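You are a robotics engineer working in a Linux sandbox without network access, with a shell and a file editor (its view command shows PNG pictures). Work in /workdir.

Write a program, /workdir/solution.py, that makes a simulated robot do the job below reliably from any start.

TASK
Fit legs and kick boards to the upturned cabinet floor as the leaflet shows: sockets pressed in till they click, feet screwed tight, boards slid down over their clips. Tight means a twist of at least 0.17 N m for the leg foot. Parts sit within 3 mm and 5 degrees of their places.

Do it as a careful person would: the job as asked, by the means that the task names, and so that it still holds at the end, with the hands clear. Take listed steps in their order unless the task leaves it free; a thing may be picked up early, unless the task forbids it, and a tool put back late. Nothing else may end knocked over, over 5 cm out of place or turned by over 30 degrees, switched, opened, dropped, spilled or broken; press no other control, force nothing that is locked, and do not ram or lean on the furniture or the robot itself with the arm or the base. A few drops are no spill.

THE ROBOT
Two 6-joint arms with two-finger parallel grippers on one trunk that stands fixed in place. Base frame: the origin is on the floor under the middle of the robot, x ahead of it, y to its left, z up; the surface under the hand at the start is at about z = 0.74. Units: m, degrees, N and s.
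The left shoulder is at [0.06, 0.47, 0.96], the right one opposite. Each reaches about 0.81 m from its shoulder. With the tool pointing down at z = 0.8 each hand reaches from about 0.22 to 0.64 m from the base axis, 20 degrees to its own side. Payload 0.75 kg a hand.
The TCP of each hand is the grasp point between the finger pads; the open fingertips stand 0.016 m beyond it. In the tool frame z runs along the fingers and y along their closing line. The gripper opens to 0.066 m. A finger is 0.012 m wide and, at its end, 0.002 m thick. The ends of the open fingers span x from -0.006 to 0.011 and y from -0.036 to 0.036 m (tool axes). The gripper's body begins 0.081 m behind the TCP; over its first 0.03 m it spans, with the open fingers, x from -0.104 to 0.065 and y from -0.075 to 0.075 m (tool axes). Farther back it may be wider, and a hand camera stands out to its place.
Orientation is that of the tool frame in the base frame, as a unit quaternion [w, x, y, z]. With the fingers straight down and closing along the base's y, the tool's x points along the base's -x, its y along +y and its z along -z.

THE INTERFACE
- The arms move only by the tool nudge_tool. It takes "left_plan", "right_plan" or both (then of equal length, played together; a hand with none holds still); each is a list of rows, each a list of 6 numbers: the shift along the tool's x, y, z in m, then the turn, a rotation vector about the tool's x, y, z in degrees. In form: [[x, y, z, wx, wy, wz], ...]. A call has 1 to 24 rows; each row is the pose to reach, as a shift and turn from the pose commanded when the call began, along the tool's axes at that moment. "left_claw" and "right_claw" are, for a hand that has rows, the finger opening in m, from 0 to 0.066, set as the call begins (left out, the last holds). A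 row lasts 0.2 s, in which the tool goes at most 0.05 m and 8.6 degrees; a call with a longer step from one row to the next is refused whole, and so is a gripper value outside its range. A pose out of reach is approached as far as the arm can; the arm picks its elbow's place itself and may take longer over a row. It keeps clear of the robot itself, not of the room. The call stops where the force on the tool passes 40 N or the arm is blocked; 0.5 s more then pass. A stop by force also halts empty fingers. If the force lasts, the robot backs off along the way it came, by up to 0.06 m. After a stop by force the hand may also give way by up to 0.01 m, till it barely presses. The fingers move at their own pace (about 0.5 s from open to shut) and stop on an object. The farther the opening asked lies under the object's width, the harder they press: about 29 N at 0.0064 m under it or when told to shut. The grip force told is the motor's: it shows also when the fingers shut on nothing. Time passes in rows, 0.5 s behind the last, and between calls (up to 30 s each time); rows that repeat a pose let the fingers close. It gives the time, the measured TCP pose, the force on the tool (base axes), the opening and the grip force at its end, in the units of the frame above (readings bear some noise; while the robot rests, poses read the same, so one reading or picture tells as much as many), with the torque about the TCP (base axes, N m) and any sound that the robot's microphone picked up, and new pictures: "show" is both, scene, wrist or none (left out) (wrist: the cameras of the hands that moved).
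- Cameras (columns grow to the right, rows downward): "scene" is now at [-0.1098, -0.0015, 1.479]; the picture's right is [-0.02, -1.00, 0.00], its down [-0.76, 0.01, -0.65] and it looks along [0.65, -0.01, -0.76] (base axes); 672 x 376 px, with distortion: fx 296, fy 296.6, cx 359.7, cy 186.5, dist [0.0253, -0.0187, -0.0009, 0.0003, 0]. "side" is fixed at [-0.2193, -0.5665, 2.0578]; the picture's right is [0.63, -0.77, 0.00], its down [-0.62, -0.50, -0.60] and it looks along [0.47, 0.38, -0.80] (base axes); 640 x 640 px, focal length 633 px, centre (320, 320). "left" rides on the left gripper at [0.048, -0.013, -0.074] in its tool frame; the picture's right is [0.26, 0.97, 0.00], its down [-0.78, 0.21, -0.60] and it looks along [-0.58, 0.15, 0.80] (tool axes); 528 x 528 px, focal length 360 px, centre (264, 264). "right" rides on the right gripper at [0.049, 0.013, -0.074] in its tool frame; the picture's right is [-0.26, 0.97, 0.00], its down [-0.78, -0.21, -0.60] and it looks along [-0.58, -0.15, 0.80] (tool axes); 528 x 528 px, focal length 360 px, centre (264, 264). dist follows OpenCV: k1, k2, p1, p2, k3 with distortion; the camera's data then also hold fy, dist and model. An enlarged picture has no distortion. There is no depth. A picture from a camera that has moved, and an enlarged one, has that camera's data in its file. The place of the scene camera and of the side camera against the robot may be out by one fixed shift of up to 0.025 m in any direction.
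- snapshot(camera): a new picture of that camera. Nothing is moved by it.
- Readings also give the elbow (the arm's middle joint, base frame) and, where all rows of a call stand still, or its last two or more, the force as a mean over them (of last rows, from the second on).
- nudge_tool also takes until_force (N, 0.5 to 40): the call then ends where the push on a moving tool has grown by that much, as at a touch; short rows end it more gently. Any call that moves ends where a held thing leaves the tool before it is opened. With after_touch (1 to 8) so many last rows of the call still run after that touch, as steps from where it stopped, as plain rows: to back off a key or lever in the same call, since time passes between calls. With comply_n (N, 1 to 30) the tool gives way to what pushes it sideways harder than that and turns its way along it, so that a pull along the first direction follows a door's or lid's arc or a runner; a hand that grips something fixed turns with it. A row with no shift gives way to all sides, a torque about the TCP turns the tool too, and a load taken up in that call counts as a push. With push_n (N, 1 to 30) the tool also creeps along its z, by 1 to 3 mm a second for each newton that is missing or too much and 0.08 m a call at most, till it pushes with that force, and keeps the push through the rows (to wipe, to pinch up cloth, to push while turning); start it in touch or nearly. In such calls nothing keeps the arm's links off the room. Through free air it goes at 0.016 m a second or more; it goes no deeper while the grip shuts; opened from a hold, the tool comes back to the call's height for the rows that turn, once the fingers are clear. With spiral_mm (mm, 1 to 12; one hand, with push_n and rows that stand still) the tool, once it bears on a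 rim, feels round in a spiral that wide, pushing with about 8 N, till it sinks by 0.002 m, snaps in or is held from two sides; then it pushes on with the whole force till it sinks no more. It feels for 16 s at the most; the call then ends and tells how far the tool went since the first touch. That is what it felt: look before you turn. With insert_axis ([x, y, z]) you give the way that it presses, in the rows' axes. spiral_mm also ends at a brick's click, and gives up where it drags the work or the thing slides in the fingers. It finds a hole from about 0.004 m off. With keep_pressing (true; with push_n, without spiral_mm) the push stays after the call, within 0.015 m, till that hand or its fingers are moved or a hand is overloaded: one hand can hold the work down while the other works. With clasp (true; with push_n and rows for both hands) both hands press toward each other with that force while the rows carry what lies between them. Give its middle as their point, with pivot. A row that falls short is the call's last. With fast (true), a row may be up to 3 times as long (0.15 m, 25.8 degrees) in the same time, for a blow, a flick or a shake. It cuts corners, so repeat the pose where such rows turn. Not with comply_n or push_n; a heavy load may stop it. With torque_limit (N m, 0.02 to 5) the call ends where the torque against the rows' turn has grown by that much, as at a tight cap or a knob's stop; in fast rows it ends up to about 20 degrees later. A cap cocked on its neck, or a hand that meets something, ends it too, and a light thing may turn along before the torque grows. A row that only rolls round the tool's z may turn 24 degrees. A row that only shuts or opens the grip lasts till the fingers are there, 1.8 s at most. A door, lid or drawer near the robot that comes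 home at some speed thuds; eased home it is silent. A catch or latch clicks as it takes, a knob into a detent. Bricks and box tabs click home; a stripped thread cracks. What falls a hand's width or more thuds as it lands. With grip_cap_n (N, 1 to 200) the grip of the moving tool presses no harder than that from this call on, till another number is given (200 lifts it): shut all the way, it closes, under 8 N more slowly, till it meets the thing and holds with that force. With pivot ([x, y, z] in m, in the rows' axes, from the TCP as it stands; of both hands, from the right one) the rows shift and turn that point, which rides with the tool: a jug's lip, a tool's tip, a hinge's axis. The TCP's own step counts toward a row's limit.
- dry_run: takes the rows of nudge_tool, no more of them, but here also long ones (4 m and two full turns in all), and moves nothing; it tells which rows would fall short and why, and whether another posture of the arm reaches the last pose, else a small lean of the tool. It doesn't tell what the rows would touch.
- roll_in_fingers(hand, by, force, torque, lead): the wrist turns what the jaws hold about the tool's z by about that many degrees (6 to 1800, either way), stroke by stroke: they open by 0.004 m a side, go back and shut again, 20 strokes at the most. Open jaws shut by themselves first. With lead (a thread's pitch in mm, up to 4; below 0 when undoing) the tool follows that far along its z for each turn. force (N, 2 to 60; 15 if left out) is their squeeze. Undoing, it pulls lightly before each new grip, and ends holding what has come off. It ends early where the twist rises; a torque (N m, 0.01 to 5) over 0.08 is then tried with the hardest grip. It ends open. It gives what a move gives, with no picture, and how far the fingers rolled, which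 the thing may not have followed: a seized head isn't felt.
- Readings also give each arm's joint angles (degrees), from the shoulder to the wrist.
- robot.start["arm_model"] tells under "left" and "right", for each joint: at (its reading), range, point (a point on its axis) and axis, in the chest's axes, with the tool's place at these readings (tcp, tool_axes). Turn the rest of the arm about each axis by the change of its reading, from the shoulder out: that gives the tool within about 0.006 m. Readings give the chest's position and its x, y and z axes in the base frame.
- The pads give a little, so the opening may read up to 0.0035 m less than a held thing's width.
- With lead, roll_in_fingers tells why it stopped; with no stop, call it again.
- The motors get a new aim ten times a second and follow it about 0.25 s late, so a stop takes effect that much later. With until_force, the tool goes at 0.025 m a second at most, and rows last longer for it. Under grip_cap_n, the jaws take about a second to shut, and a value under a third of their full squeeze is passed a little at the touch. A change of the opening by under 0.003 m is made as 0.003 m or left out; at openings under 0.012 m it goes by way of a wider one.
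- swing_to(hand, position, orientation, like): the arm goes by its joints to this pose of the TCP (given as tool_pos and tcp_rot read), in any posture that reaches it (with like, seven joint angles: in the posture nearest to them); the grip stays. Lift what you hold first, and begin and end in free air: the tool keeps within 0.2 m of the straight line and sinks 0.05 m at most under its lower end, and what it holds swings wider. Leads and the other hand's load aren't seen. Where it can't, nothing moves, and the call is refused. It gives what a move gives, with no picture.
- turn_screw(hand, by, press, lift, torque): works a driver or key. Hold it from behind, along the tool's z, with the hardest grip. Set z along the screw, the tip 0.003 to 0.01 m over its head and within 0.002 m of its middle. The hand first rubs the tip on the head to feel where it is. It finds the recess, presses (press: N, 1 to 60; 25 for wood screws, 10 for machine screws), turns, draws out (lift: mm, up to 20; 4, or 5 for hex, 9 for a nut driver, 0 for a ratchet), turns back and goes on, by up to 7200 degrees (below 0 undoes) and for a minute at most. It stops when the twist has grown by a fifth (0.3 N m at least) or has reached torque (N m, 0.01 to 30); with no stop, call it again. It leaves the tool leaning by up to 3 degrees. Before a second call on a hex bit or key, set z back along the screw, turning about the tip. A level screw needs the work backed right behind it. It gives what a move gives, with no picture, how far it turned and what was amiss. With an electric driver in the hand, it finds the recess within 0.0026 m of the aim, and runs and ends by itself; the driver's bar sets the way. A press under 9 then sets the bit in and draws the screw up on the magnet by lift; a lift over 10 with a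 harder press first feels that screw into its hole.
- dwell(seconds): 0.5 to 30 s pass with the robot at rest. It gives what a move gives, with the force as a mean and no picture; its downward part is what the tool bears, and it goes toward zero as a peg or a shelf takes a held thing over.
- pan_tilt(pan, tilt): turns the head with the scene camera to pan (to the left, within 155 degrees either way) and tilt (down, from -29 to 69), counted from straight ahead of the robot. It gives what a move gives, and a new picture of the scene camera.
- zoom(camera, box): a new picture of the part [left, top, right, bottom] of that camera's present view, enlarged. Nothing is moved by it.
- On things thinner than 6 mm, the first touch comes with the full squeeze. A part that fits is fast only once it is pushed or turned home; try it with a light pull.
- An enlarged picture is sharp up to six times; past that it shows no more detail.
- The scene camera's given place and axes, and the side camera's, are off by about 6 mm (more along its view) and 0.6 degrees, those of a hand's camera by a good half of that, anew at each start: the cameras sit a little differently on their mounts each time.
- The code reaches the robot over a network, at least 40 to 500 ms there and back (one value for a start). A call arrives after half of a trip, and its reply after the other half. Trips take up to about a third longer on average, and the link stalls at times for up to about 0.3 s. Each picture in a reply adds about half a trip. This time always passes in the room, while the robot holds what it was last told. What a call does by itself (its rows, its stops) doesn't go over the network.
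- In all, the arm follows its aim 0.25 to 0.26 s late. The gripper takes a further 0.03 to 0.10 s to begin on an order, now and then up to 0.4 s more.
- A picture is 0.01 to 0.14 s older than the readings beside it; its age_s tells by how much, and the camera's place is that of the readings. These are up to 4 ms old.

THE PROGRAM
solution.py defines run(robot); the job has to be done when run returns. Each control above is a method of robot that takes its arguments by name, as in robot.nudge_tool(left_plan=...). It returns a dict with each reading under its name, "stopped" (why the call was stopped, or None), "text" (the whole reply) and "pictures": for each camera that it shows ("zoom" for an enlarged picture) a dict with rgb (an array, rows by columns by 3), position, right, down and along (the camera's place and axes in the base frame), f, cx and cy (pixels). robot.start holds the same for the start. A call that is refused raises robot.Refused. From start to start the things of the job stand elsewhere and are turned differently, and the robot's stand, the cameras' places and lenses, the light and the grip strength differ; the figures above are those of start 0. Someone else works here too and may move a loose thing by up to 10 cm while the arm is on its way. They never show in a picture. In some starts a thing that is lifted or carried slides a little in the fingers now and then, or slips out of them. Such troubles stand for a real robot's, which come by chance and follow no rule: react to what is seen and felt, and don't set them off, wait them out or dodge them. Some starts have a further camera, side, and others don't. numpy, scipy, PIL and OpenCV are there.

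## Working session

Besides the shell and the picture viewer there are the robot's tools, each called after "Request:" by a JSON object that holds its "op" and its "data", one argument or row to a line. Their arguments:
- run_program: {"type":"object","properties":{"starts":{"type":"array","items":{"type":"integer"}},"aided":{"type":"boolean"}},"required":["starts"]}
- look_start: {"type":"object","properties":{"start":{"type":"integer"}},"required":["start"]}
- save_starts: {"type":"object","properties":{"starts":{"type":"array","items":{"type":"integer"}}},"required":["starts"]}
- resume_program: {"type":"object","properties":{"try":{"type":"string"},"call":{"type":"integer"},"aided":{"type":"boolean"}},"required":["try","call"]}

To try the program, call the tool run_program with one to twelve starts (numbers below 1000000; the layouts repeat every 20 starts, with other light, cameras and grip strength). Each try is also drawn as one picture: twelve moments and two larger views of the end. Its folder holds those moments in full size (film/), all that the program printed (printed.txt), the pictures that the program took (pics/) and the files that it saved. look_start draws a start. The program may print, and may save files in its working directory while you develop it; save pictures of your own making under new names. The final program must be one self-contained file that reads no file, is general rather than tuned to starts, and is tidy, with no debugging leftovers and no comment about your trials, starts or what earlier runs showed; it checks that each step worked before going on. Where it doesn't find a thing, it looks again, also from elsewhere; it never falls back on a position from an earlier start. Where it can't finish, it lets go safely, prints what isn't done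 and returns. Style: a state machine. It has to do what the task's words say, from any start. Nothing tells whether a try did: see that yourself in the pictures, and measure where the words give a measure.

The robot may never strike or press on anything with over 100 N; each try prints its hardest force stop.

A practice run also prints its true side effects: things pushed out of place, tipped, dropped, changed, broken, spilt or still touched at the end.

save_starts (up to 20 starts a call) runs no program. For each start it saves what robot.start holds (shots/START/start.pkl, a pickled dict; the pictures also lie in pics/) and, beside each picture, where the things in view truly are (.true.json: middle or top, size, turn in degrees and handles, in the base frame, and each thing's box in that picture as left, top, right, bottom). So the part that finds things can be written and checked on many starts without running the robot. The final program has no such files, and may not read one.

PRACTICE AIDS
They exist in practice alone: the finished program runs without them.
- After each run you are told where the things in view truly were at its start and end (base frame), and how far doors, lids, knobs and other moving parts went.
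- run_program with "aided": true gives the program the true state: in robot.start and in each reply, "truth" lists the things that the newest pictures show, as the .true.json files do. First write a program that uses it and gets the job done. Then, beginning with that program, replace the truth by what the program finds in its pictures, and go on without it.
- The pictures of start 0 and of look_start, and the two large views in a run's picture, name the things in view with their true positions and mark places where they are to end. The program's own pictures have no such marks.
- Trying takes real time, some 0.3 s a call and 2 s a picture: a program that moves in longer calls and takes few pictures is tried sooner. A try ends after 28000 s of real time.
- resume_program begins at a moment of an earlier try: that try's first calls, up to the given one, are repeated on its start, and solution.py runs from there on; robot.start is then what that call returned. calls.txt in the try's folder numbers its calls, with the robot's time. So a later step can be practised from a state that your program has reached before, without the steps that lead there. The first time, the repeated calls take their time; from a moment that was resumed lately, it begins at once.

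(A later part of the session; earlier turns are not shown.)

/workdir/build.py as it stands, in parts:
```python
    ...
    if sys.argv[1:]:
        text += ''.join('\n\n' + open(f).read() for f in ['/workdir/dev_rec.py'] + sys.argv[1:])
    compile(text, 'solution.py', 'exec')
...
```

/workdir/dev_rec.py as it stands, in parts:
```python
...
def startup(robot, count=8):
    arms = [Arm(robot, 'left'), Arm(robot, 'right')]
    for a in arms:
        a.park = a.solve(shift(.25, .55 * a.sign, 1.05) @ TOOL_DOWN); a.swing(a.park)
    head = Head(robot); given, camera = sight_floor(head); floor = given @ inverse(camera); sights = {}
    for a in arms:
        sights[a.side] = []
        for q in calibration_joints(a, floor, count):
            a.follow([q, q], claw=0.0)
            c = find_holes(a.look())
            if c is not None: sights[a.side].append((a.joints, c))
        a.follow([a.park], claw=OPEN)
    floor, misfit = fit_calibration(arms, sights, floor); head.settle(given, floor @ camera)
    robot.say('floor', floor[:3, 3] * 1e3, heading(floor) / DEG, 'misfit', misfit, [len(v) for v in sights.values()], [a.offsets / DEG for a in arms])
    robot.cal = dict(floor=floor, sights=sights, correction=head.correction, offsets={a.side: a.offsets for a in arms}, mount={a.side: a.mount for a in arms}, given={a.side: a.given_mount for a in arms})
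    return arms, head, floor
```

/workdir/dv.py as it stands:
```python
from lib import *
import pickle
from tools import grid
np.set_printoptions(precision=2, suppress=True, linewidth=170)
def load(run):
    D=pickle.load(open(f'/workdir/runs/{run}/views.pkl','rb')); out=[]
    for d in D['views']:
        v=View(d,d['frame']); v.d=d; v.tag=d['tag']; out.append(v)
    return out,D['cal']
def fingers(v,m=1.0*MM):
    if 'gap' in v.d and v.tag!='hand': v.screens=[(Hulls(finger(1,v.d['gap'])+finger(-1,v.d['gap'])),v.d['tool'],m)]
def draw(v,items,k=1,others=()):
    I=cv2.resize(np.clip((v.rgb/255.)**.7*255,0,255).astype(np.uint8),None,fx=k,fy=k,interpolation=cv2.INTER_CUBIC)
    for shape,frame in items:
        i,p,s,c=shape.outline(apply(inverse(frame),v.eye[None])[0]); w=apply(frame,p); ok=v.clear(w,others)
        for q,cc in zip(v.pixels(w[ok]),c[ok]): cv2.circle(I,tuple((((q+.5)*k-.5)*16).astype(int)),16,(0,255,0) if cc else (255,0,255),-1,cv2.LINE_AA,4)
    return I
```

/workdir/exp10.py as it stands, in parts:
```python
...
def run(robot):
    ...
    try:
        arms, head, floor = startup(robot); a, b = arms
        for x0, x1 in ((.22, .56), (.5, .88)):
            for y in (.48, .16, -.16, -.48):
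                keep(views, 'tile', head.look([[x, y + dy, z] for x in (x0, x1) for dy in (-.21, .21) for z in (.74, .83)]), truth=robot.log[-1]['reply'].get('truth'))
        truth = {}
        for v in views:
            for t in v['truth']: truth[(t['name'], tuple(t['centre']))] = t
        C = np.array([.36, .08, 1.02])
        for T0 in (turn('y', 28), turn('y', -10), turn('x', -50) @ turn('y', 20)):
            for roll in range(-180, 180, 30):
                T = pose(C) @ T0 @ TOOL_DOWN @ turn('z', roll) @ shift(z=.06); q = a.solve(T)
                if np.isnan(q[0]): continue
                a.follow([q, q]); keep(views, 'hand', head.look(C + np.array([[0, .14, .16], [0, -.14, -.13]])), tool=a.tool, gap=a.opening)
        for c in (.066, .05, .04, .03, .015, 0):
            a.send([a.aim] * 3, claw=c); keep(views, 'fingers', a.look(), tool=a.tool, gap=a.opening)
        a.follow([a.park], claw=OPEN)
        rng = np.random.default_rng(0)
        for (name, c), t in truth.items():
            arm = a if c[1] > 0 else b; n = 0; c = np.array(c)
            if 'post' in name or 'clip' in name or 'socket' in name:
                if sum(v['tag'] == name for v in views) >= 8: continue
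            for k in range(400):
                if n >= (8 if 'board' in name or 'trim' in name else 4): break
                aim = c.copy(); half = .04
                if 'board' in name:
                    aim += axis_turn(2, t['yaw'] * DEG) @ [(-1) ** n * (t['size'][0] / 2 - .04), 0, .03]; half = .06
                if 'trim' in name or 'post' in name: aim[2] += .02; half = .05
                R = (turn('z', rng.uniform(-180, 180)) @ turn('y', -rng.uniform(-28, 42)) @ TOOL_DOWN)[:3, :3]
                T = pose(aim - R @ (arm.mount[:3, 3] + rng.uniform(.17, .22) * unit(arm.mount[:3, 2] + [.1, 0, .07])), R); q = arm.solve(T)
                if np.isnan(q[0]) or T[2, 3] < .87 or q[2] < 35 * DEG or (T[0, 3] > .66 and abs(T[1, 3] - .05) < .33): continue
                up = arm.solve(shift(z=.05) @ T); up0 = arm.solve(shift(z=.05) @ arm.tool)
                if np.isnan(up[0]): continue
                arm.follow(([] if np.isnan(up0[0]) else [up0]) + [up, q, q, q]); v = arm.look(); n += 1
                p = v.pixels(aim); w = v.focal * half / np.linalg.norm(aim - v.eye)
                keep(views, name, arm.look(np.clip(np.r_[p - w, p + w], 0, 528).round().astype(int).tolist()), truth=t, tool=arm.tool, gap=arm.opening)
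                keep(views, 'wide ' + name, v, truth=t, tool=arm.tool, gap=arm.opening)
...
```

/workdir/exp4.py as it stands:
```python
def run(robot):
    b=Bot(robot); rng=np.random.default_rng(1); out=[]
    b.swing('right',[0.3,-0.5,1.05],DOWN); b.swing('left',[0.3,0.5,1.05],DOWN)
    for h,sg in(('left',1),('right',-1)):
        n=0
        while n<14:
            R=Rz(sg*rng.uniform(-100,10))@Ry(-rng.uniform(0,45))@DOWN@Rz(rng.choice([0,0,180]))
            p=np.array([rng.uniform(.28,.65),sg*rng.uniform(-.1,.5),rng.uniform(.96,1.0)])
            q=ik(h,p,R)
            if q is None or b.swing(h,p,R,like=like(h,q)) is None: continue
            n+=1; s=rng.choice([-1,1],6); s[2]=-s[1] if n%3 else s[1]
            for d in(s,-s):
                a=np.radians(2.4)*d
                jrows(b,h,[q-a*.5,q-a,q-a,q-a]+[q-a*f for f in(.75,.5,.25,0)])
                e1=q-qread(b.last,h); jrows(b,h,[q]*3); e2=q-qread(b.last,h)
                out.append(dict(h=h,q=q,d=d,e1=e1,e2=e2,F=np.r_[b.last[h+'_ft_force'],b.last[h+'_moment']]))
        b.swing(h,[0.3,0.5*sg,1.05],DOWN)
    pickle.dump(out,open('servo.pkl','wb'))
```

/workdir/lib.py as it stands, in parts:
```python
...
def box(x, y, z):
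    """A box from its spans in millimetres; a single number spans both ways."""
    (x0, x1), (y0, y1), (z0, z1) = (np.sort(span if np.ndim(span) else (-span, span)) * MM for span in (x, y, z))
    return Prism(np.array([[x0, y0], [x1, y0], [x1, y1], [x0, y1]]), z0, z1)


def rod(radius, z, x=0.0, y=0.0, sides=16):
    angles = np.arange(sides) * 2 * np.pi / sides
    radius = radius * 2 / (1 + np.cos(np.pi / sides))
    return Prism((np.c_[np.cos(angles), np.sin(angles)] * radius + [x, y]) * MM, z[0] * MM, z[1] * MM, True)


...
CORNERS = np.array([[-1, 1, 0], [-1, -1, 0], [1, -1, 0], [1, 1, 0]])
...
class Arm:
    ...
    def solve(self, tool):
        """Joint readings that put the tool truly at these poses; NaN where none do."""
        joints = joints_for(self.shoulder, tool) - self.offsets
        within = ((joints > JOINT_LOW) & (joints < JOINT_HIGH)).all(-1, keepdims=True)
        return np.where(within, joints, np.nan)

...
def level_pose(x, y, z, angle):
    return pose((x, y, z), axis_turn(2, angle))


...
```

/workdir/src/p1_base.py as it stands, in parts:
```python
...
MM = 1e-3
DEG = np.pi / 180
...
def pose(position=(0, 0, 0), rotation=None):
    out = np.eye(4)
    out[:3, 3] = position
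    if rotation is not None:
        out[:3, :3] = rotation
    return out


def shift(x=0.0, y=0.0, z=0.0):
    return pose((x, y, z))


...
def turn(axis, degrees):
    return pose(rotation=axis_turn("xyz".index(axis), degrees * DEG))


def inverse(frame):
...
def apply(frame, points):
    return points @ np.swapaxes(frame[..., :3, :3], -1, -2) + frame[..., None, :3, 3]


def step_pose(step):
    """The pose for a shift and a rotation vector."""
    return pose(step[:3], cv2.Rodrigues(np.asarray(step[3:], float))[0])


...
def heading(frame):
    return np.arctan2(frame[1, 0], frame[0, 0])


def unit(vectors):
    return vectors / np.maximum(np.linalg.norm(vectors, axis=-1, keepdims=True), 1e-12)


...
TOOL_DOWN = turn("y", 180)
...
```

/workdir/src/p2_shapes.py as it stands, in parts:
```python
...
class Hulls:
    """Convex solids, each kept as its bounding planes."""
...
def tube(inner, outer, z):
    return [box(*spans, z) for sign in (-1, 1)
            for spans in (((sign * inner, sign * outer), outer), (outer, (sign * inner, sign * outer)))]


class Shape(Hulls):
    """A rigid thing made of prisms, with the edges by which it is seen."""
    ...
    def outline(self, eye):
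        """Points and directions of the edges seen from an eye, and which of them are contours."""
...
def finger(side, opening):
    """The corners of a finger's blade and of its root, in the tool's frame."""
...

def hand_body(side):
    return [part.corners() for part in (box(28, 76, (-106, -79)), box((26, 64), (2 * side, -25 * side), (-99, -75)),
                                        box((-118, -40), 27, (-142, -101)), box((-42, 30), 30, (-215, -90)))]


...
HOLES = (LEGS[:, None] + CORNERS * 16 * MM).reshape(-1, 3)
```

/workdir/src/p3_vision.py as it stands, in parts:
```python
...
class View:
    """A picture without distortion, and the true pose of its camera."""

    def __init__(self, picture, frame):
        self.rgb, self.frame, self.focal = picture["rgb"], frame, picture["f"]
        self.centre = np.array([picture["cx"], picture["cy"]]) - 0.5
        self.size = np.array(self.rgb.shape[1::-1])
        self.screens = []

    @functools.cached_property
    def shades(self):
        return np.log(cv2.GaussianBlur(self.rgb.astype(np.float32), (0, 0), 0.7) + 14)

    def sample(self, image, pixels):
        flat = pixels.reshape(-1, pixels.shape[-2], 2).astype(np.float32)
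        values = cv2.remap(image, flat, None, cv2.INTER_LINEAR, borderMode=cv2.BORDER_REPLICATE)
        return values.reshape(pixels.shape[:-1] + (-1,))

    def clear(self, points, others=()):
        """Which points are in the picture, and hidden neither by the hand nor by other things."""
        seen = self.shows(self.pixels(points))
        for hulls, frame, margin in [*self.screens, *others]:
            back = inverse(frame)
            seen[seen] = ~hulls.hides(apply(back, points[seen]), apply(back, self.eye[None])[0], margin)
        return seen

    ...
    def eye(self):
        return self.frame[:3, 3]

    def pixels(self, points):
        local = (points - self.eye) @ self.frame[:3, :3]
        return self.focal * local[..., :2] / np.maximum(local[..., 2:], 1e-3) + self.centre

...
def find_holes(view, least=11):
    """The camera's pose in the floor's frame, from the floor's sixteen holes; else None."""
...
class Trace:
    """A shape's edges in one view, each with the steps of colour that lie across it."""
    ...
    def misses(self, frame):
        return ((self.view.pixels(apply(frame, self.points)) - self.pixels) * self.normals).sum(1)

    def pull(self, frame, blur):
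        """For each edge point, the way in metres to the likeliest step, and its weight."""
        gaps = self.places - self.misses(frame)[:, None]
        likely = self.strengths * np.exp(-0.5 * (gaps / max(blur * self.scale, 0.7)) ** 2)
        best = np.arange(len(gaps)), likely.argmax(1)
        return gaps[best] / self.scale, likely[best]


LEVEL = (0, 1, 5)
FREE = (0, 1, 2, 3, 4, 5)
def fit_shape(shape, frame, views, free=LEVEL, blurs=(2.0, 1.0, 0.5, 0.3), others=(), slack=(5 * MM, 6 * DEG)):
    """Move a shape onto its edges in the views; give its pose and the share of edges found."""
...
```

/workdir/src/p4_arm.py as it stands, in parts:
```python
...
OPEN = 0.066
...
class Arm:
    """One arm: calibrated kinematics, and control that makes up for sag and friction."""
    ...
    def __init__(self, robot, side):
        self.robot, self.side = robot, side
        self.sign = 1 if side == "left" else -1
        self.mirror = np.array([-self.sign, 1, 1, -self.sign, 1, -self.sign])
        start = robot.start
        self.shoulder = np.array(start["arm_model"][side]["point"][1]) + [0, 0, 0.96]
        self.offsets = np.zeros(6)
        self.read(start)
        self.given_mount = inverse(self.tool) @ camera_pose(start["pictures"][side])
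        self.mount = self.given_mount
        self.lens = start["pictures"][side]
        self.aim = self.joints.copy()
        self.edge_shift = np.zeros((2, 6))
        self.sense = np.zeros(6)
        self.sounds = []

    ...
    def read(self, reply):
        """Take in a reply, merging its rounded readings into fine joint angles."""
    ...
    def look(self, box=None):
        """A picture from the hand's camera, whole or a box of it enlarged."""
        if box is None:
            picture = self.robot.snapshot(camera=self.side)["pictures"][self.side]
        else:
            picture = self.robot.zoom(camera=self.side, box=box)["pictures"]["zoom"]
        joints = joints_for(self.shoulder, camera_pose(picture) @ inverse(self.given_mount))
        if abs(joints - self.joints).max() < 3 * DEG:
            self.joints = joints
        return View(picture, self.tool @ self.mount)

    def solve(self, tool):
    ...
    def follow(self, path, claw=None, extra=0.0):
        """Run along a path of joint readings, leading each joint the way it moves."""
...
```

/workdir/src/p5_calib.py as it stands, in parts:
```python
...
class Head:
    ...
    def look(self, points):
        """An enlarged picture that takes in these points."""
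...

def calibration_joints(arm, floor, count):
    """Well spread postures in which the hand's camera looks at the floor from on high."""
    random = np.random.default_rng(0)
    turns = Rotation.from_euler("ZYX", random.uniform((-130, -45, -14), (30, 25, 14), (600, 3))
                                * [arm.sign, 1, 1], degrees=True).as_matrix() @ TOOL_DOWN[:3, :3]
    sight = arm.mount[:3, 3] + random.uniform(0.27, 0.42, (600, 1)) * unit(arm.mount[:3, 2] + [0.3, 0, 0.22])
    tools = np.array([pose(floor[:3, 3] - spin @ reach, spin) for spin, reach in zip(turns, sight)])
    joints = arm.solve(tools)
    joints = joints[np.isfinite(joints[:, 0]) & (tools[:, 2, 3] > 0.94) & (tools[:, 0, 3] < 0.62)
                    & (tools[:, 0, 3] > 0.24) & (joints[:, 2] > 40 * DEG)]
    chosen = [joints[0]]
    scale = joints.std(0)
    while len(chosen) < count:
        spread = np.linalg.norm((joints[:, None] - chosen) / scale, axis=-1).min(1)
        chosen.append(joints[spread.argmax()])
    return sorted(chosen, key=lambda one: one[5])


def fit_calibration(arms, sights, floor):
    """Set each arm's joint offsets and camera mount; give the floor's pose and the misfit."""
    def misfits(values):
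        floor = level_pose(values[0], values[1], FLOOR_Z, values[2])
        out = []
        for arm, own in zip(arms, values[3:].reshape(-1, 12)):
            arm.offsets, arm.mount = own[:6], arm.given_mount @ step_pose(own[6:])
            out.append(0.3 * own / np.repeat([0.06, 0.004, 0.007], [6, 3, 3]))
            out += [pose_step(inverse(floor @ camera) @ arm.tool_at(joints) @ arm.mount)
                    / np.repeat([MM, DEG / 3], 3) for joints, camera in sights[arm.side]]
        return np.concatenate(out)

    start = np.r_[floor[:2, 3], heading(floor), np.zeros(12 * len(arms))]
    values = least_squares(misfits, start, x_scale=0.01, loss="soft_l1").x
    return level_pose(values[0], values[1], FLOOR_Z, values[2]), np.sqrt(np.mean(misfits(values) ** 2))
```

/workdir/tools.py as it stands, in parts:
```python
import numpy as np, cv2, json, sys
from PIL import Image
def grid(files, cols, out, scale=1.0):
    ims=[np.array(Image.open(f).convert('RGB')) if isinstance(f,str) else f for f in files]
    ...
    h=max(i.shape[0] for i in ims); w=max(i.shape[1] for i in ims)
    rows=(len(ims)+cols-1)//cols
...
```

View /workdir/tmp/a.png

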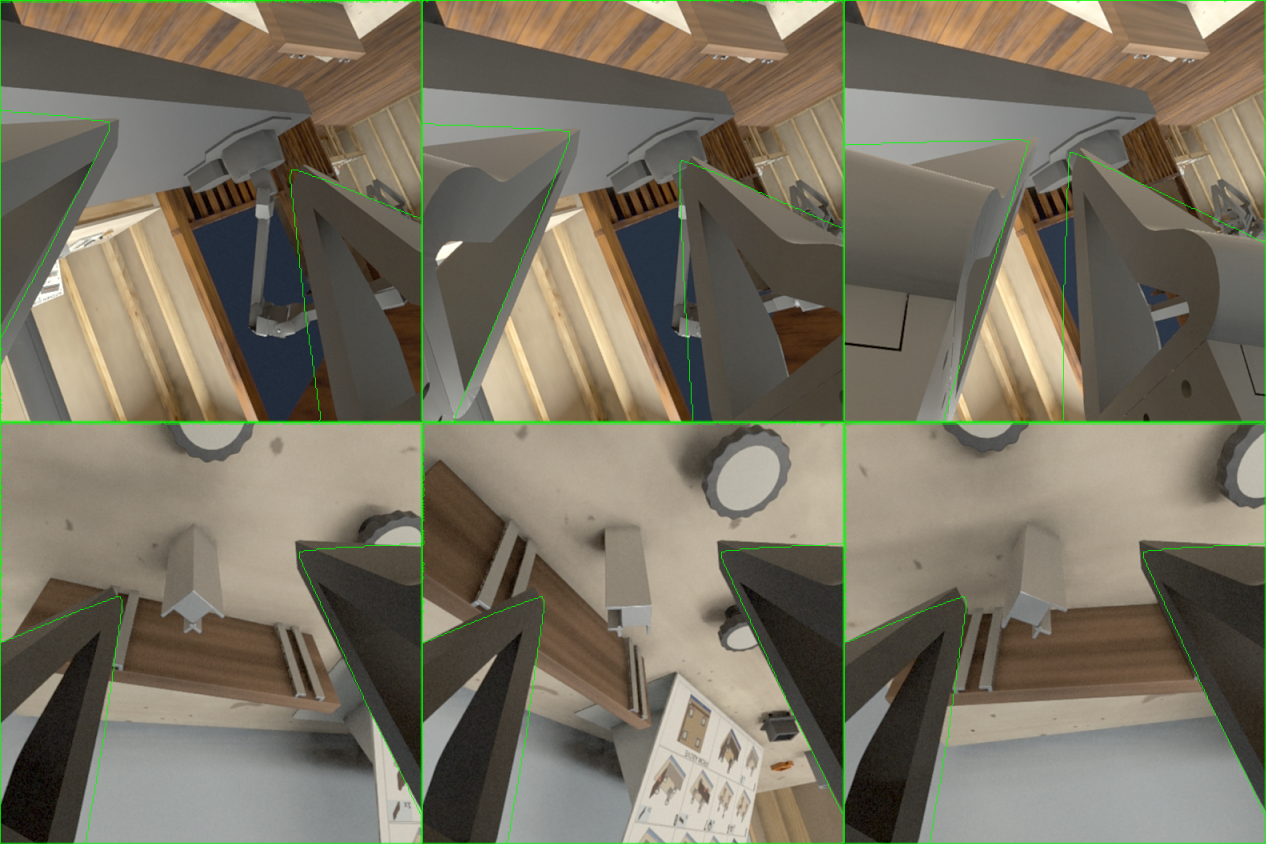

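View /workdir/tmp/b.png

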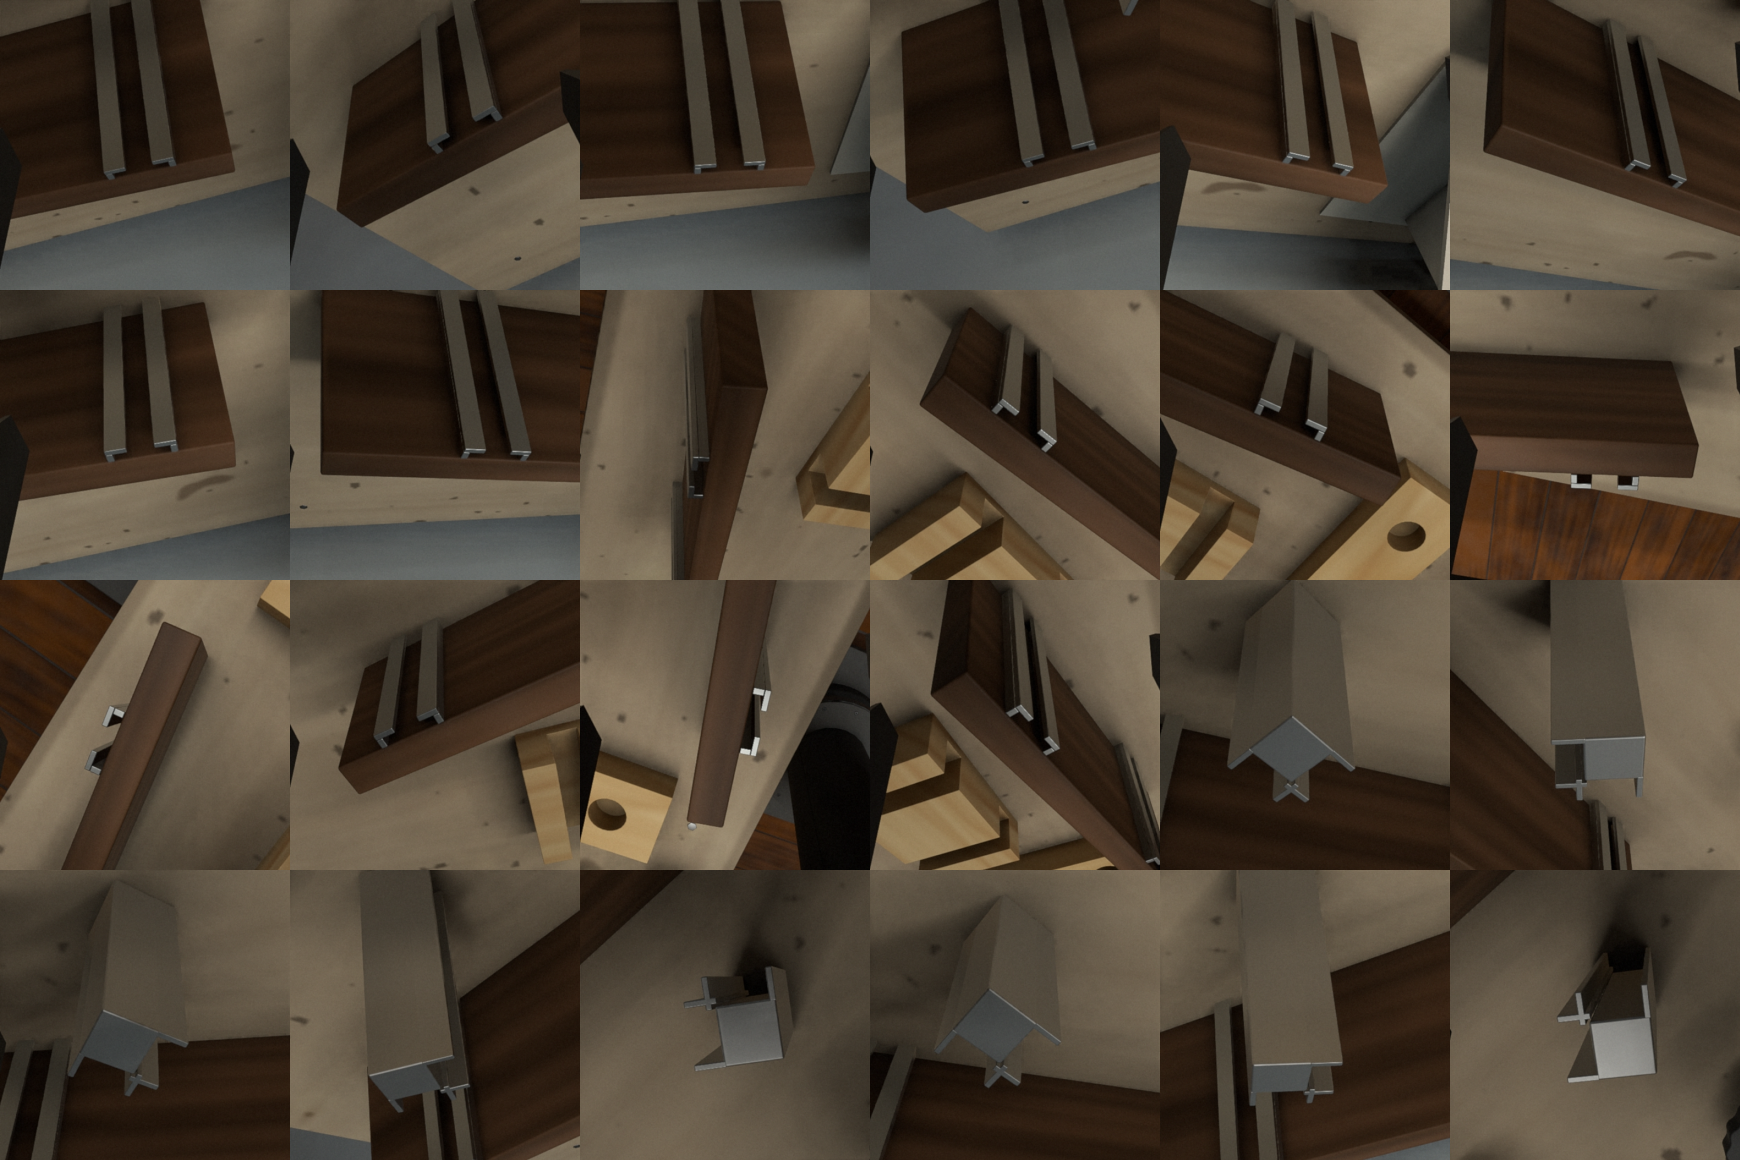

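```bash
cd /workdir && cat > dims.py <<'EOF'
from dv import *
import sys
def socket(p): return Shape([box(p['fl'],p['fl'],(p['z0'],p['z1']))]+tube(p['i'],p['o'],(p['z1'],p['h']))+[rod(p['pr'],(0,p['z0']),16*x,16*y,8) for x,y,_ in CORNERS],p['r'])
def post(p): return Shape([box(p['w'],p['w'],(0,p['h']))],p['r'],[(p['hole'],0,0,p['h'])])
def clip(p): return Shape(tube(p['i'],p['o'],(0,p['h']))+[box((p['o'],p['t0']),p['n'],(p['nz0'],p['nz1'])),box((p['t0'],p['t1']),p['tw'],(p['tz0'],p['tz1']))],p['r'],spacing=1.5)
def foot(p): return Shape([rod(p['s'],(0,p['z0'])),rod(p['w'],(p['z0'],p['z1']))],.5,[(p['d'],0,0,p['h'])])
def trim(p):
    fins=[((-p['o'],p['t']-p['o']),(p['c'],p['L'])),((p['i'],p['i']+p['t']),(p['c'],p['L']))]
    return Shape([box(p['c'],p['c'],(0,p['h']))]+[box(*s,(0,p['h'])) for f in fins for s in(f,f[::-1])],p['r'],spacing=2)
def board(p):
    P=[box(p['L'],(-p['t'],0),(0,p['h']))]
    for x in(p['a'],p['b']):
        for s in(-1,1): P+=[box((x+s*p['wi'],x+s*p['wo']),(0,p['y1']),(p['z0'],p['z1'])),box((x+s*p['li'],x+s*p['wo']),(p['y1'],p['y2']),(p['z0'],p['z1']))]
    return Shape(P,p['r'],spacing=2.5)
B=dict(t=16,h=90,wi=10,wo=12.5,li=5,y1=5,y2=7.3,z0=0.01,z1=89.99,r=.4)
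M={'leg socket':(socket,dict(fl=27,z0=12,z1=16,i=16,o=21,h=40,pr=4,r=.8),shift(z=-.02)),
 'leg post':(post,dict(w=15,h=80,hole=11,r=.8),shift(z=-.04)),
 'kick board clip':(clip,dict(i=16,o=19,h=14,t0=32,t1=35,n=3.5,nz0=2,nz1=12,tw=9,tz0=0.01,tz1=13.99,r=.6),None),
 'leg foot':(foot,dict(s=10,z0=24,w=24,z1=37.5,d=18.5,h=38),shift(z=-.019)),
 'corner trim':(trim,dict(c=8,o=10,t=1.5,i=9,L=18,h=90,r=.2),None),
 'long kick board':(board,dict(B,L=135,a=-70,b=100),None),'short kick board':(board,dict(B,L=107.5,a=-67,b=63),None)}
V,cal=load('012_start0'); outs=[]
for name in M:
    if sys.argv[1] not in name: continue
    make,p,off=M[name]; views=[v for v in V if v.tag==name]; S=make(p); F=[]
    for v in views:
        fingers(v,4*MM); t=v.d['truth']; base=level_pose(*t['centre'],t['yaw']*DEG); best=[]
        for k in(range(4) if 'clip' in name or 'trim' in name else (0,2) if 'board' in name else (0,)):
            f=base@turn('z',90*k)@pose(-S.middle); f,s=fit_shape(S,f,[v],FREE,slack=(1.5*MM,.5*DEG)); best.append((s,k,f))
        F.append(best)
    k=np.argmax(np.sum([[b[0] for b in x] for x in F],0)); print(name,'turn',F[0][k][1]*90,np.array([x[k][0] for x in F])); F=[x[k][2] for x in F]
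    keys=list(p)
    for blur in np.array([2.5,2,1.5,1,1,.7,.5,.4,.3,.25,.2,.2])*MM if 'board' in name else np.array([1.5,1,1,.7,.5,.4,.3,.25,.2,.2])*MM:
        S=make(p); Sd=[make(dict(p,**{k:p[k]+1e-3})) for k in keys]; n=len(keys)+6*len(views); H=np.eye(n)*0; g=np.zeros(n); H[:len(keys),:len(keys)]=np.eye(len(keys))*.3; sh=[]
        for j,(v,f) in enumerate(zip(views,F)):
            T=Trace(v,S,f,2.5*blur); gaps,w=T.pull(f,blur); sh.append(w.mean()); w=w*np.where(T.contour,1,.5); J=np.zeros((len(w),n)); eye=apply(inverse(f),v.eye[None])[0]
            for i,s2 in enumerate(Sd):
                if len(s2.points)!=len(S.points): continue
                ix,pts,_,_=s2.outline(eye); full=np.full((len(S.points),3),np.nan); full[ix]=pts
                J[:,i]=np.clip(np.nan_to_num(((v.pixels(apply(f,full[T.index]))-T.pixels)*T.normals).sum(1)/T.scale/1e-6),-2,2)
            for i in range(6): J[:,len(keys)+6*j+i]=T.misses(f@step_pose(np.eye(6)[i]*1e-5))/T.scale/1e-5*(1 if i<3 else 10)
            H+=(J.T*w)@J; g+=(J.T*w)@gaps*1e3; sl=slice(len(keys)+6*j,len(keys)+6*j+6); H[sl,sl]+=np.diag([.1,.1,3,30,30,.1]); g[sl]-=np.array([0,0,3*(f[2,3]-.74)*1e3,30*f[2,1]*100,-30*f[2,0]*100,0])
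        d=np.linalg.solve(H,g)
        for i,k in enumerate(keys): p[k]+=d[i]
        p['r']=max(p.get('r',.5),.01)
        F=[f@step_pose(x*[1e-3,1e-3,1e-3,1e-2,1e-2,1e-2]) for f,x in zip(F,d[len(keys):].reshape(-1,6))]
    print({k:round(float(x),2) for k,x in p.items()},np.array(sh)); print(np.array([np.r_[f[:3,3]*1e3,heading(f)/DEG] for f in F]).T)
    outs+=[draw(v,[(S,f)]) for v,f in zip(views,F)][::int(sys.argv[2])]
grid(outs,4,'tmp/a.png',.8)
EOF
time python3 dims.py le 2 && python3 -c "print()" 
```

```text
leg socket turn 0 [0.8  0.58 0.57 0.72 0.48 0.39 0.25 0.83]
{'fl': 27.52, 'z0': 5.8, 'z1': 10.01, 'i': 16.0, 'o': 21.0, 'h': 34.88, 'pr': 4.0, 'r': 1.39} [0.69 0.79 0.77 0.67 0.32 0.42 0.35 0.77]
[[330.68 337.8  337.69 333.48 305.02 309.99 310.23 306.15]
 [251.52 247.55 247.31 252.75 363.54 367.09 361.81 365.56]
 [739.91 739.96 739.94 740.03 739.97 740.11 739.97 740.14]
 [-94.41 -94.39 -94.37 -94.53 -82.61 -83.34 -82.84 -83.62]]
leg post turn 0 [0.71 0.83 0.76 0.78 0.66 0.76 0.83 0.69]
{'w': 14.85, 'h': 79.94, 'hole': 11.4, 'r': 0.98} [0.61 0.74 0.64 0.59 0.49 0.61 0.62 0.5 ]
[[673.44 673.13 671.12 674.19 282.07 286.01 282.98 286.61]
 [338.13 339.51 340.82 339.28 137.5  139.1  139.82 136.78]
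 [740.3  740.13 739.93 740.27 739.9  739.92 739.92 739.76]
 [ -5.47  -5.21  -5.08  -5.18 -83.77 -82.89 -83.86 -83.81]]
leg foot turn 0 [0.18 0.26 0.22 0.17]
{'s': 10.0, 'z0': 20.87, 'w': 21.62, 'z1': 37.85, 'd': 19.04, 'h': 38.53, 'r': 0.5} [0.22 0.17 0.17 0.21]
[[ 560.45  561.14  562.84  560.88]
 [-420.04 -422.23 -420.78 -420.95]
 [ 740.    740.01  740.    739.99]
 [ -99.74  -97.14  -97.73  -99.8 ]]

real	0m4.760s
user	0m5.594s
sys	0m0.321s
```

View /workdir/tmp/a.png

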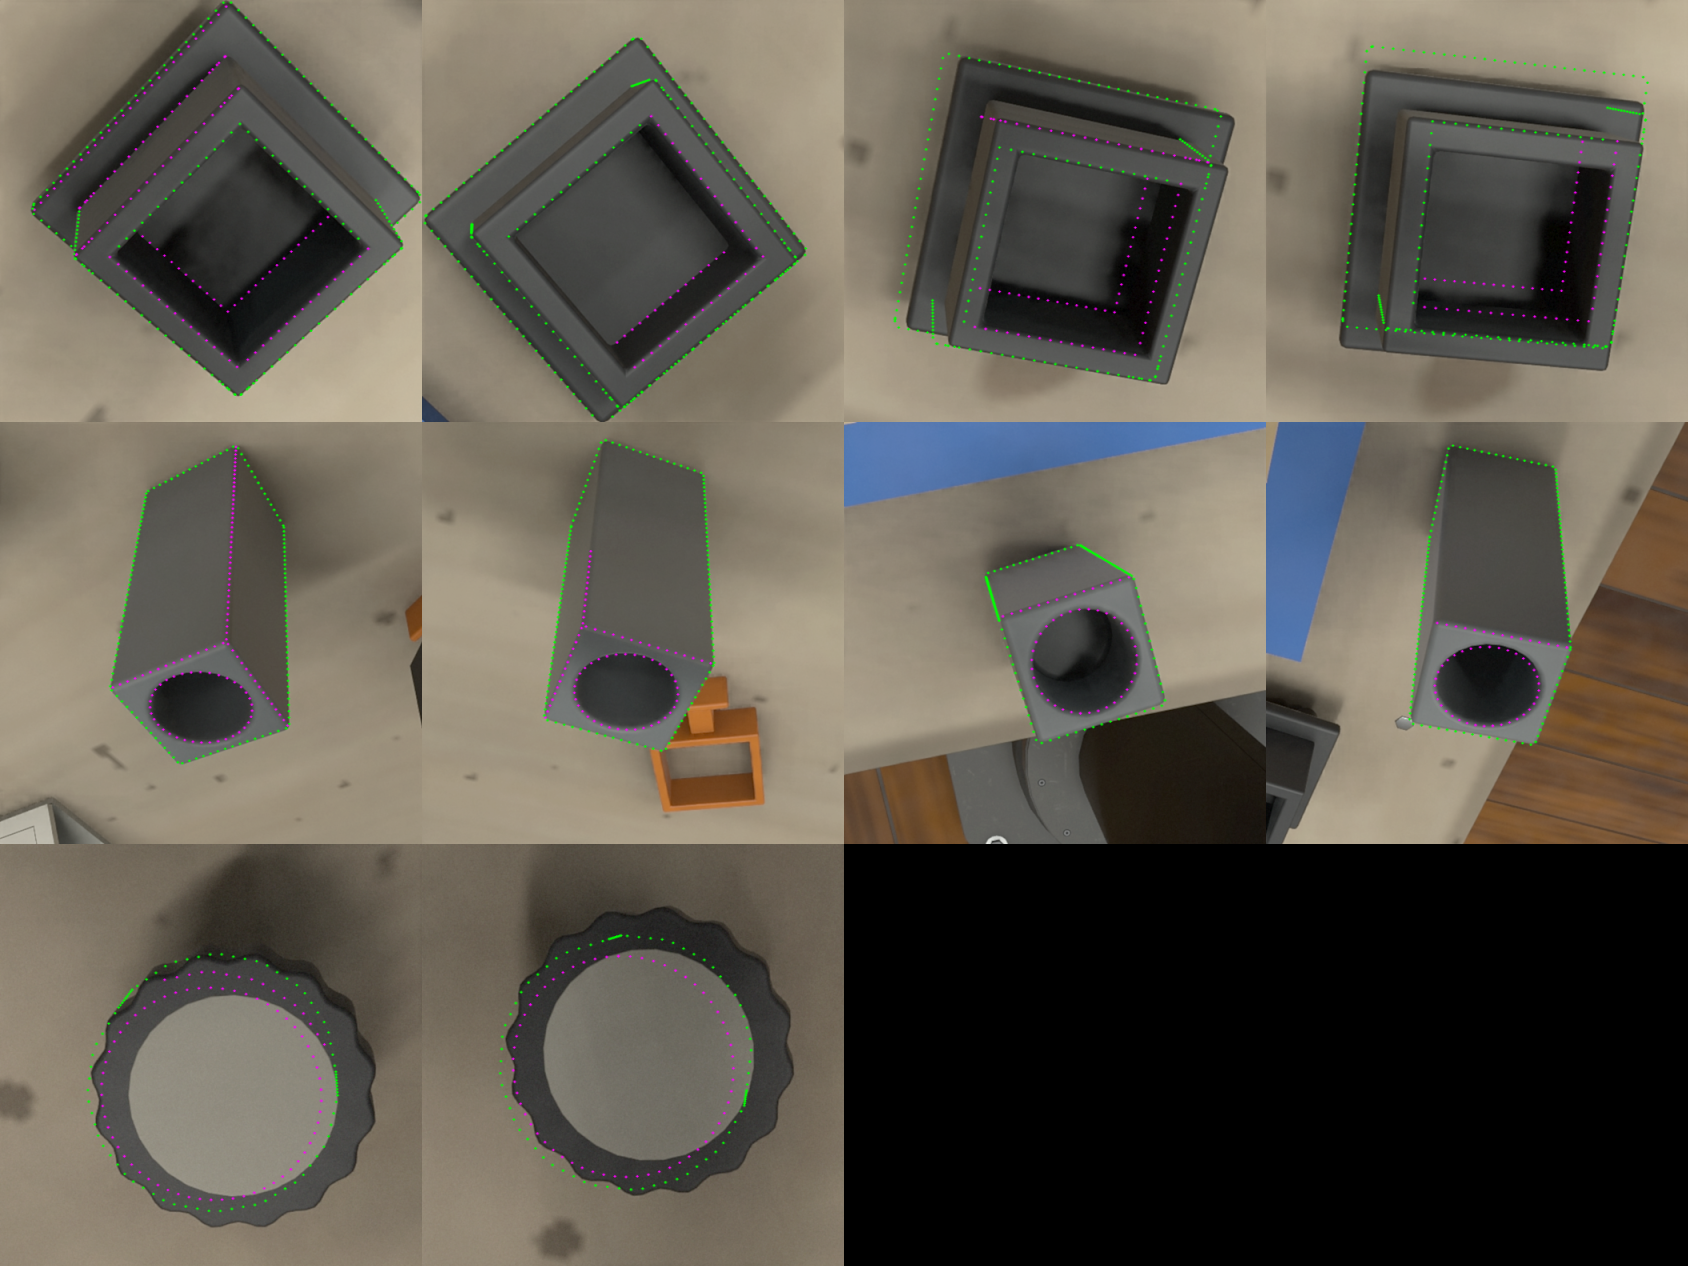

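```bash
cd /workdir && python3 - <<'EOF'
s=open('/workdir/src/p3_vision.py').read()
s=s.replace('''        self.screens = []
''','''        self.screens, self.grains = [], {}
''')
s=s.replace('''    def sample(self, image, pixels):''','''    def grain(self, shrink):
        """The doubled direction of the edges in a shrunk picture, weighted by their clearness."""
        if shrink not in self.grains:
            small = cv2.resize(self.shades, None, fx=1 / shrink, fy=1 / shrink, interpolation=cv2.INTER_AREA)
            dx, dy = (cv2.Scharr(small, -1, *way) / 32 for way in ((1, 0), (0, 1)))
            xx, xy, yy = (dx * dx).sum(2), (dx * dy).sum(2), (dy * dy).sum(2)
            self.grains[shrink] = cv2.GaussianBlur(np.dstack([xx - yy, 2 * xy]) / (xx + yy + 0.1 ** 2)[..., None], (0, 0), 0.7)
        return self.grains[shrink]

    def sample(self, image, pixels):''')
s=s.replace('''LEVEL = (0, 1, 5)''','''def edge_scores(view, shape, frame, shifts, coarse=MM, others=(), most=160):
    """How well the picture's edges suit a shape moved by each of these shifts."""
    index, points, _, contour = shape.outline(apply(inverse(frame), view.eye[None])[0])
    points = apply(frame, points)
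    chosen = np.flatnonzero(view.clear(points, others))
    chosen = chosen[::len(chosen) // most + 1]
    if len(chosen) < 10:
        return np.zeros(len(shifts))
    points, trust = points[chosen], np.where(contour[chosen], 1.0, 0.5)
    ways = unit(view.pixels(points + MM * shape.tangents[index[chosen]] @ frame[:3, :3].T) - view.pixels(points))
    wanted = -np.c_[ways[:, 0] ** 2 - ways[:, 1] ** 2, 2 * ways.prod(1)] * trust[:, None] / trust.sum()
    shrink = max(1, round(coarse * view.focal / np.linalg.norm(points.mean(0) - view.eye)))
    local, moves = ((points - view.eye) @ view.frame[:3, :3]).astype(np.float32), shifts @ view.frame[:3, :3]
    local = local + moves.astype(np.float32)[:, None]
    pixels = local[..., :2] / local[..., 2:] * np.float32(view.focal / shrink) + np.float32((view.centre + 0.5) / shrink - 0.5)
    return view.sample(view.grain(shrink), pixels).reshape(len(shifts), -1) @ wanted.ravel()


def disc(radius, step):
    """Level shifts on a grid within a radius."""
    ticks = np.arange(-(radius // step), radius // step + 1) * step
    shifts = np.array([[x, y, 0] for x in ticks for y in ticks])
    return shifts[np.linalg.norm(shifts, axis=1) <= radius]


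def spun(frame, centre, spin):
    """A pose turned about a point by a turn given in the base's axes."""
    return pose(centre) @ spin @ pose(-centre) @ frame


def search_shape(shape, frame, views, radius, angles=(0,), others=(), step=1.2 * MM):
    """The best suited pose among level shifts and turns of a first guess."""
    shifts, centre, best = disc(radius, step), apply(frame, shape.middle[None])[0], (-np.inf, frame)
    for angle in angles:
        turned = spun(frame, centre, turn("z", angle))
        scores = np.mean([edge_scores(view, shape, turned, shifts, step, others) for view in views], 0)
        if scores.max() > best[0]:
            best = scores.max(), pose(shifts[scores.argmax()]) @ turned
    return best[1], best[0]


LEVEL = (0, 1, 5)''')
open('/workdir/src/p3_vision.py','w').write(s)

s=open('/workdir/src/p4_arm.py').read()
s=s.replace('''        return View(picture, self.tool @ self.mount)
''','''        return self.view_from(self.tool, self.opening, picture)

    def view_from(self, tool, opening, picture=None):
        view = View(picture or self.lens, tool @ self.mount)
        view.screens = [(fingers(round(opening, 3)), tool, self.finger_margin)]
        return view
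''').replace('''        self.lens = start["pictures"][side]
''','''        self.lens, self.finger_margin = start["pictures"][side], 2.5 * MM
''')
open('/workdir/src/p4_arm.py','w').write(s)
s=open('/workdir/src/p2_shapes.py').read()
s=s.replace('''def hand_body''','''@functools.cache
def fingers(opening):
    return Hulls(finger(1, opening) + finger(-1, opening))


def hand_body''')
open('/workdir/src/p2_shapes.py','w').write(s)

s=open('/workdir/src/p5_calib.py').read()
a=s.index('def calibration_joints'); b=s.index('def fit_calibration')
s=s[:a]+'''def calibration_joints(arm, floor, count):
    """Well spread postures in which the hand's camera sees the floor's holes from on high."""
    random = np.random.default_rng(0)
    draws = random.uniform((-150, -60, -25, 0.22, -0.1, -0.15), (50, 28, 25, 0.42, 0.45, 0.15), (6000, 6))
    tools = np.tile(np.eye(4), (len(draws), 1, 1))
    tools[:, :3, :3] = Rotation.from_euler("ZYX", draws[:, :3] * [arm.sign, 1, 1], degrees=True).as_matrix()
    tools = tools @ TOOL_DOWN
    sight = arm.mount[:3, 3] + draws[:, 3:4] * unit(np.c_[draws[:, 5], -draws[:, 4], np.ones(len(draws))] @ arm.mount[:3, :3].T)
    tools[:, :3, 3] = floor[:3, 3] - (tools[:, :3, :3] @ sight[..., None])[..., 0]
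    joints = arm.solve(tools)
    usable = (joints[:, 2] > 36 * DEG) & (tools[:, 2, 3] > 0.92) & (abs(tools[:, 0, 3] - 0.42) < 0.2)
    holes = apply(floor, HOLES * 1.15)
    shown = np.array([arm.view_from(tool, OPEN).clear(holes).sum() for tool in tools[usable]])
    joints = joints[usable][shown >= min(14, np.sort(shown)[-3 * count])]
    chosen, scale = [joints[0]], joints.std(0)
    while len(chosen) < count:
        spread = np.linalg.norm((joints[:, None] - chosen) / scale, axis=-1).min(1)
        chosen.append(joints[spread.argmax()])
    return sorted(chosen, key=lambda one: one[5])


'''+s[b:]
open('/workdir/src/p5_calib.py','w').write(s)
s=open('/workdir/dev_rec.py').read().replace('a.follow([q, q], claw=0.0)','a.follow([q, q, q], claw=OPEN)').replace('count=8','count=12').replace('find_holes(a.look())','find_holes(a.look(), 10)')
open('/workdir/dev_rec.py','w').write(s)
s=open('/workdir/exp10.py').read()
a=s.index("        C = np.array([.36"); b=s.index("        rng = np.random")
s=s[:a]+s[b:]
s=s.replace("rng.uniform(-28, 42)","rng.uniform(-28, 22) if k > 200 or n % 2 else -rng.uniform(15, 42)").replace("-rng.uniform(-28, 22) if k > 200 or n % 2 else -rng.uniform(15, 42)","(rng.uniform(-42, 25) if k > 200 or n % 2 else rng.uniform(-60, -30))").replace("default_rng(0)","default_rng(1)").replace("n >= (8 if 'board' in name or 'trim' in name else 4)","n >= (8 if 'board' in name or 'trim' in name or 'foot' in name else 4)")
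open('/workdir/exp10.py','w').write(s)
EOF
python3 build.py exp10.py && python3 - <<'EOF'
from dv import *
import time
class R: pass
r=R(); r.start=pickle.load(open('/workdir/shots/3/start.pkl','rb'))
for s in('left','right'):
    a=Arm(r,s); t=time.time(); Q=calibration_joints(a,level_pose(.53,-.17,.758,0),12); print(time.time()-t,np.round(np.array(Q).T/DEG))
EOF
grep -n "turn('y'" exp10.py
```

```text
0.02693009376525879 [[-78. -68. -64. -61. -50. -46. -42. -32. -47. -60. -34. -26.]
 [ 52.  18.  32.  42.  40.  19.  37.  51.  17.  43.  25.  42.]
 [ 42. 102.  74.  44.  43.  91.  63.  39. 104.  50.  93.  58.]
 [ 41.  49.  11.  -4.  -4.  -6. -27. -28. -50.  31. -55. -46.]
 [ 65.  29.  44.  71.  89.  39.  57.  86.  20.  76.  40.  65.]
 [-81. -66. -53. -53.  19.  34.  45.  49.  58.  61.  89.  98.]]
0.10487055778503418 [[  -2.   -8.   42.   10.   29.   -4.   33.   35.   67.   41.   65.   67.]
 [  25.   51.    2.  -24.   29.   -6.  -26.   35.   -8.   10.   45.   17.]
 [  79.   42.   96.  154.   50.  122.  144.   41.  135.   83.   44.   95.]
 [  19.   36.  -23.   70.  -12.   40.   -3.   21.  -59.   18.  -33.  -30.]
 [  62.  103.   57.   29.  107.   62.   26.   98.   44.   64.   94.   67.]
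 [-136. -135. -102. -101.  -56.  -55.    3.   85.   86.   86.   90.  108.]]
24:                R = (turn('z', rng.uniform(-180, 180)) @ turn('y', (rng.uniform(-42, 25) if k > 200 or n % 2 else rng.uniform(-60, -30))) @ TOOL_DOWN)[:3, :3]
```

Request:
{"op": "run_program", "data": {
  "starts": [0],
  "aided": true
}}

```text
start 0: the program ran to its end; ended at 401 s after 271 calls; force stops 0; side effects: none; picture: runs/013_start0/film.png
truly, at the start (base frame, m): leg post middle [0.671, 0.342, 0.78], turned -5.0 degrees; leg post middle [0.285, 0.141, 0.78], turned -83.0 degrees; leg post middle [0.472, 0.499, 0.78], turned 76.0 degrees; leg post middle [0.61, 0.279, 0.78], turned -123.0 degrees; kick board clip middle [0.569, 0.416, 0.747], turned 128.0 degrees; kick board clip middle [0.427, 0.42, 0.747], turned 111.0 degrees; kick board clip middle [0.307, 0.559, 0.747], turned 176.0 degrees; kick board clip middle [0.756, 0.391, 0.747], turned -66.0 degrees; long kick board middle [0.731, -0.405, 0.785], turned 83.0 degrees; short kick board middle [0.308, -0.344, 0.785], turned 101.0 degrees; corner trim middle [0.658, -0.416, 0.785], turned -128.0 degrees; leg socket middle [0.335, 0.252, 0.76], turned -94.0 degrees; leg socket middle [0.309, 0.366, 0.76], turned -83.0 degrees; leg socket middle [0.671, 0.05, 0.76], turned -35.0 degrees; leg socket middle [0.501, 0.255, 0.76], turned -158.0 degrees; leg foot middle [0.563, -0.42, 0.759], turned -98.0 degrees
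truly, at the end (base frame, m): leg post middle [0.671, 0.342, 0.78], turned -5.0 degrees; leg post middle [0.285, 0.141, 0.78], turned -83.0 degrees; leg post middle [0.472, 0.499, 0.78], turned 76.0 degrees; leg post middle [0.61, 0.279, 0.78], turned -123.0 degrees; kick board clip middle [0.569, 0.416, 0.747], turned 128.0 degrees; kick board clip middle [0.427, 0.42, 0.747], turned 111.0 degrees; kick board clip middle [0.307, 0.559, 0.747], turned 176.0 degrees; kick board clip middle [0.756, 0.391, 0.747], turned -66.0 degrees; long kick board middle [0.731, -0.405, 0.785], turned 83.0 degrees; short kick board middle [0.308, -0.344, 0.785], turned 101.0 degrees; corner trim middle [0.658, -0.416, 0.785], turned -128.0 degrees; leg socket middle [0.335, 0.252, 0.76], turned -94.0 degrees; leg socket middle [0.309, 0.366, 0.76], turned -83.0 degrees; leg socket middle [0.671, 0.05, 0.76], turned -35.0 degrees; leg socket middle [0.501, 0.255, 0.76], turned -158.0 degrees; leg foot middle [0.563, -0.42, 0.759], turned -98.0 degrees
```

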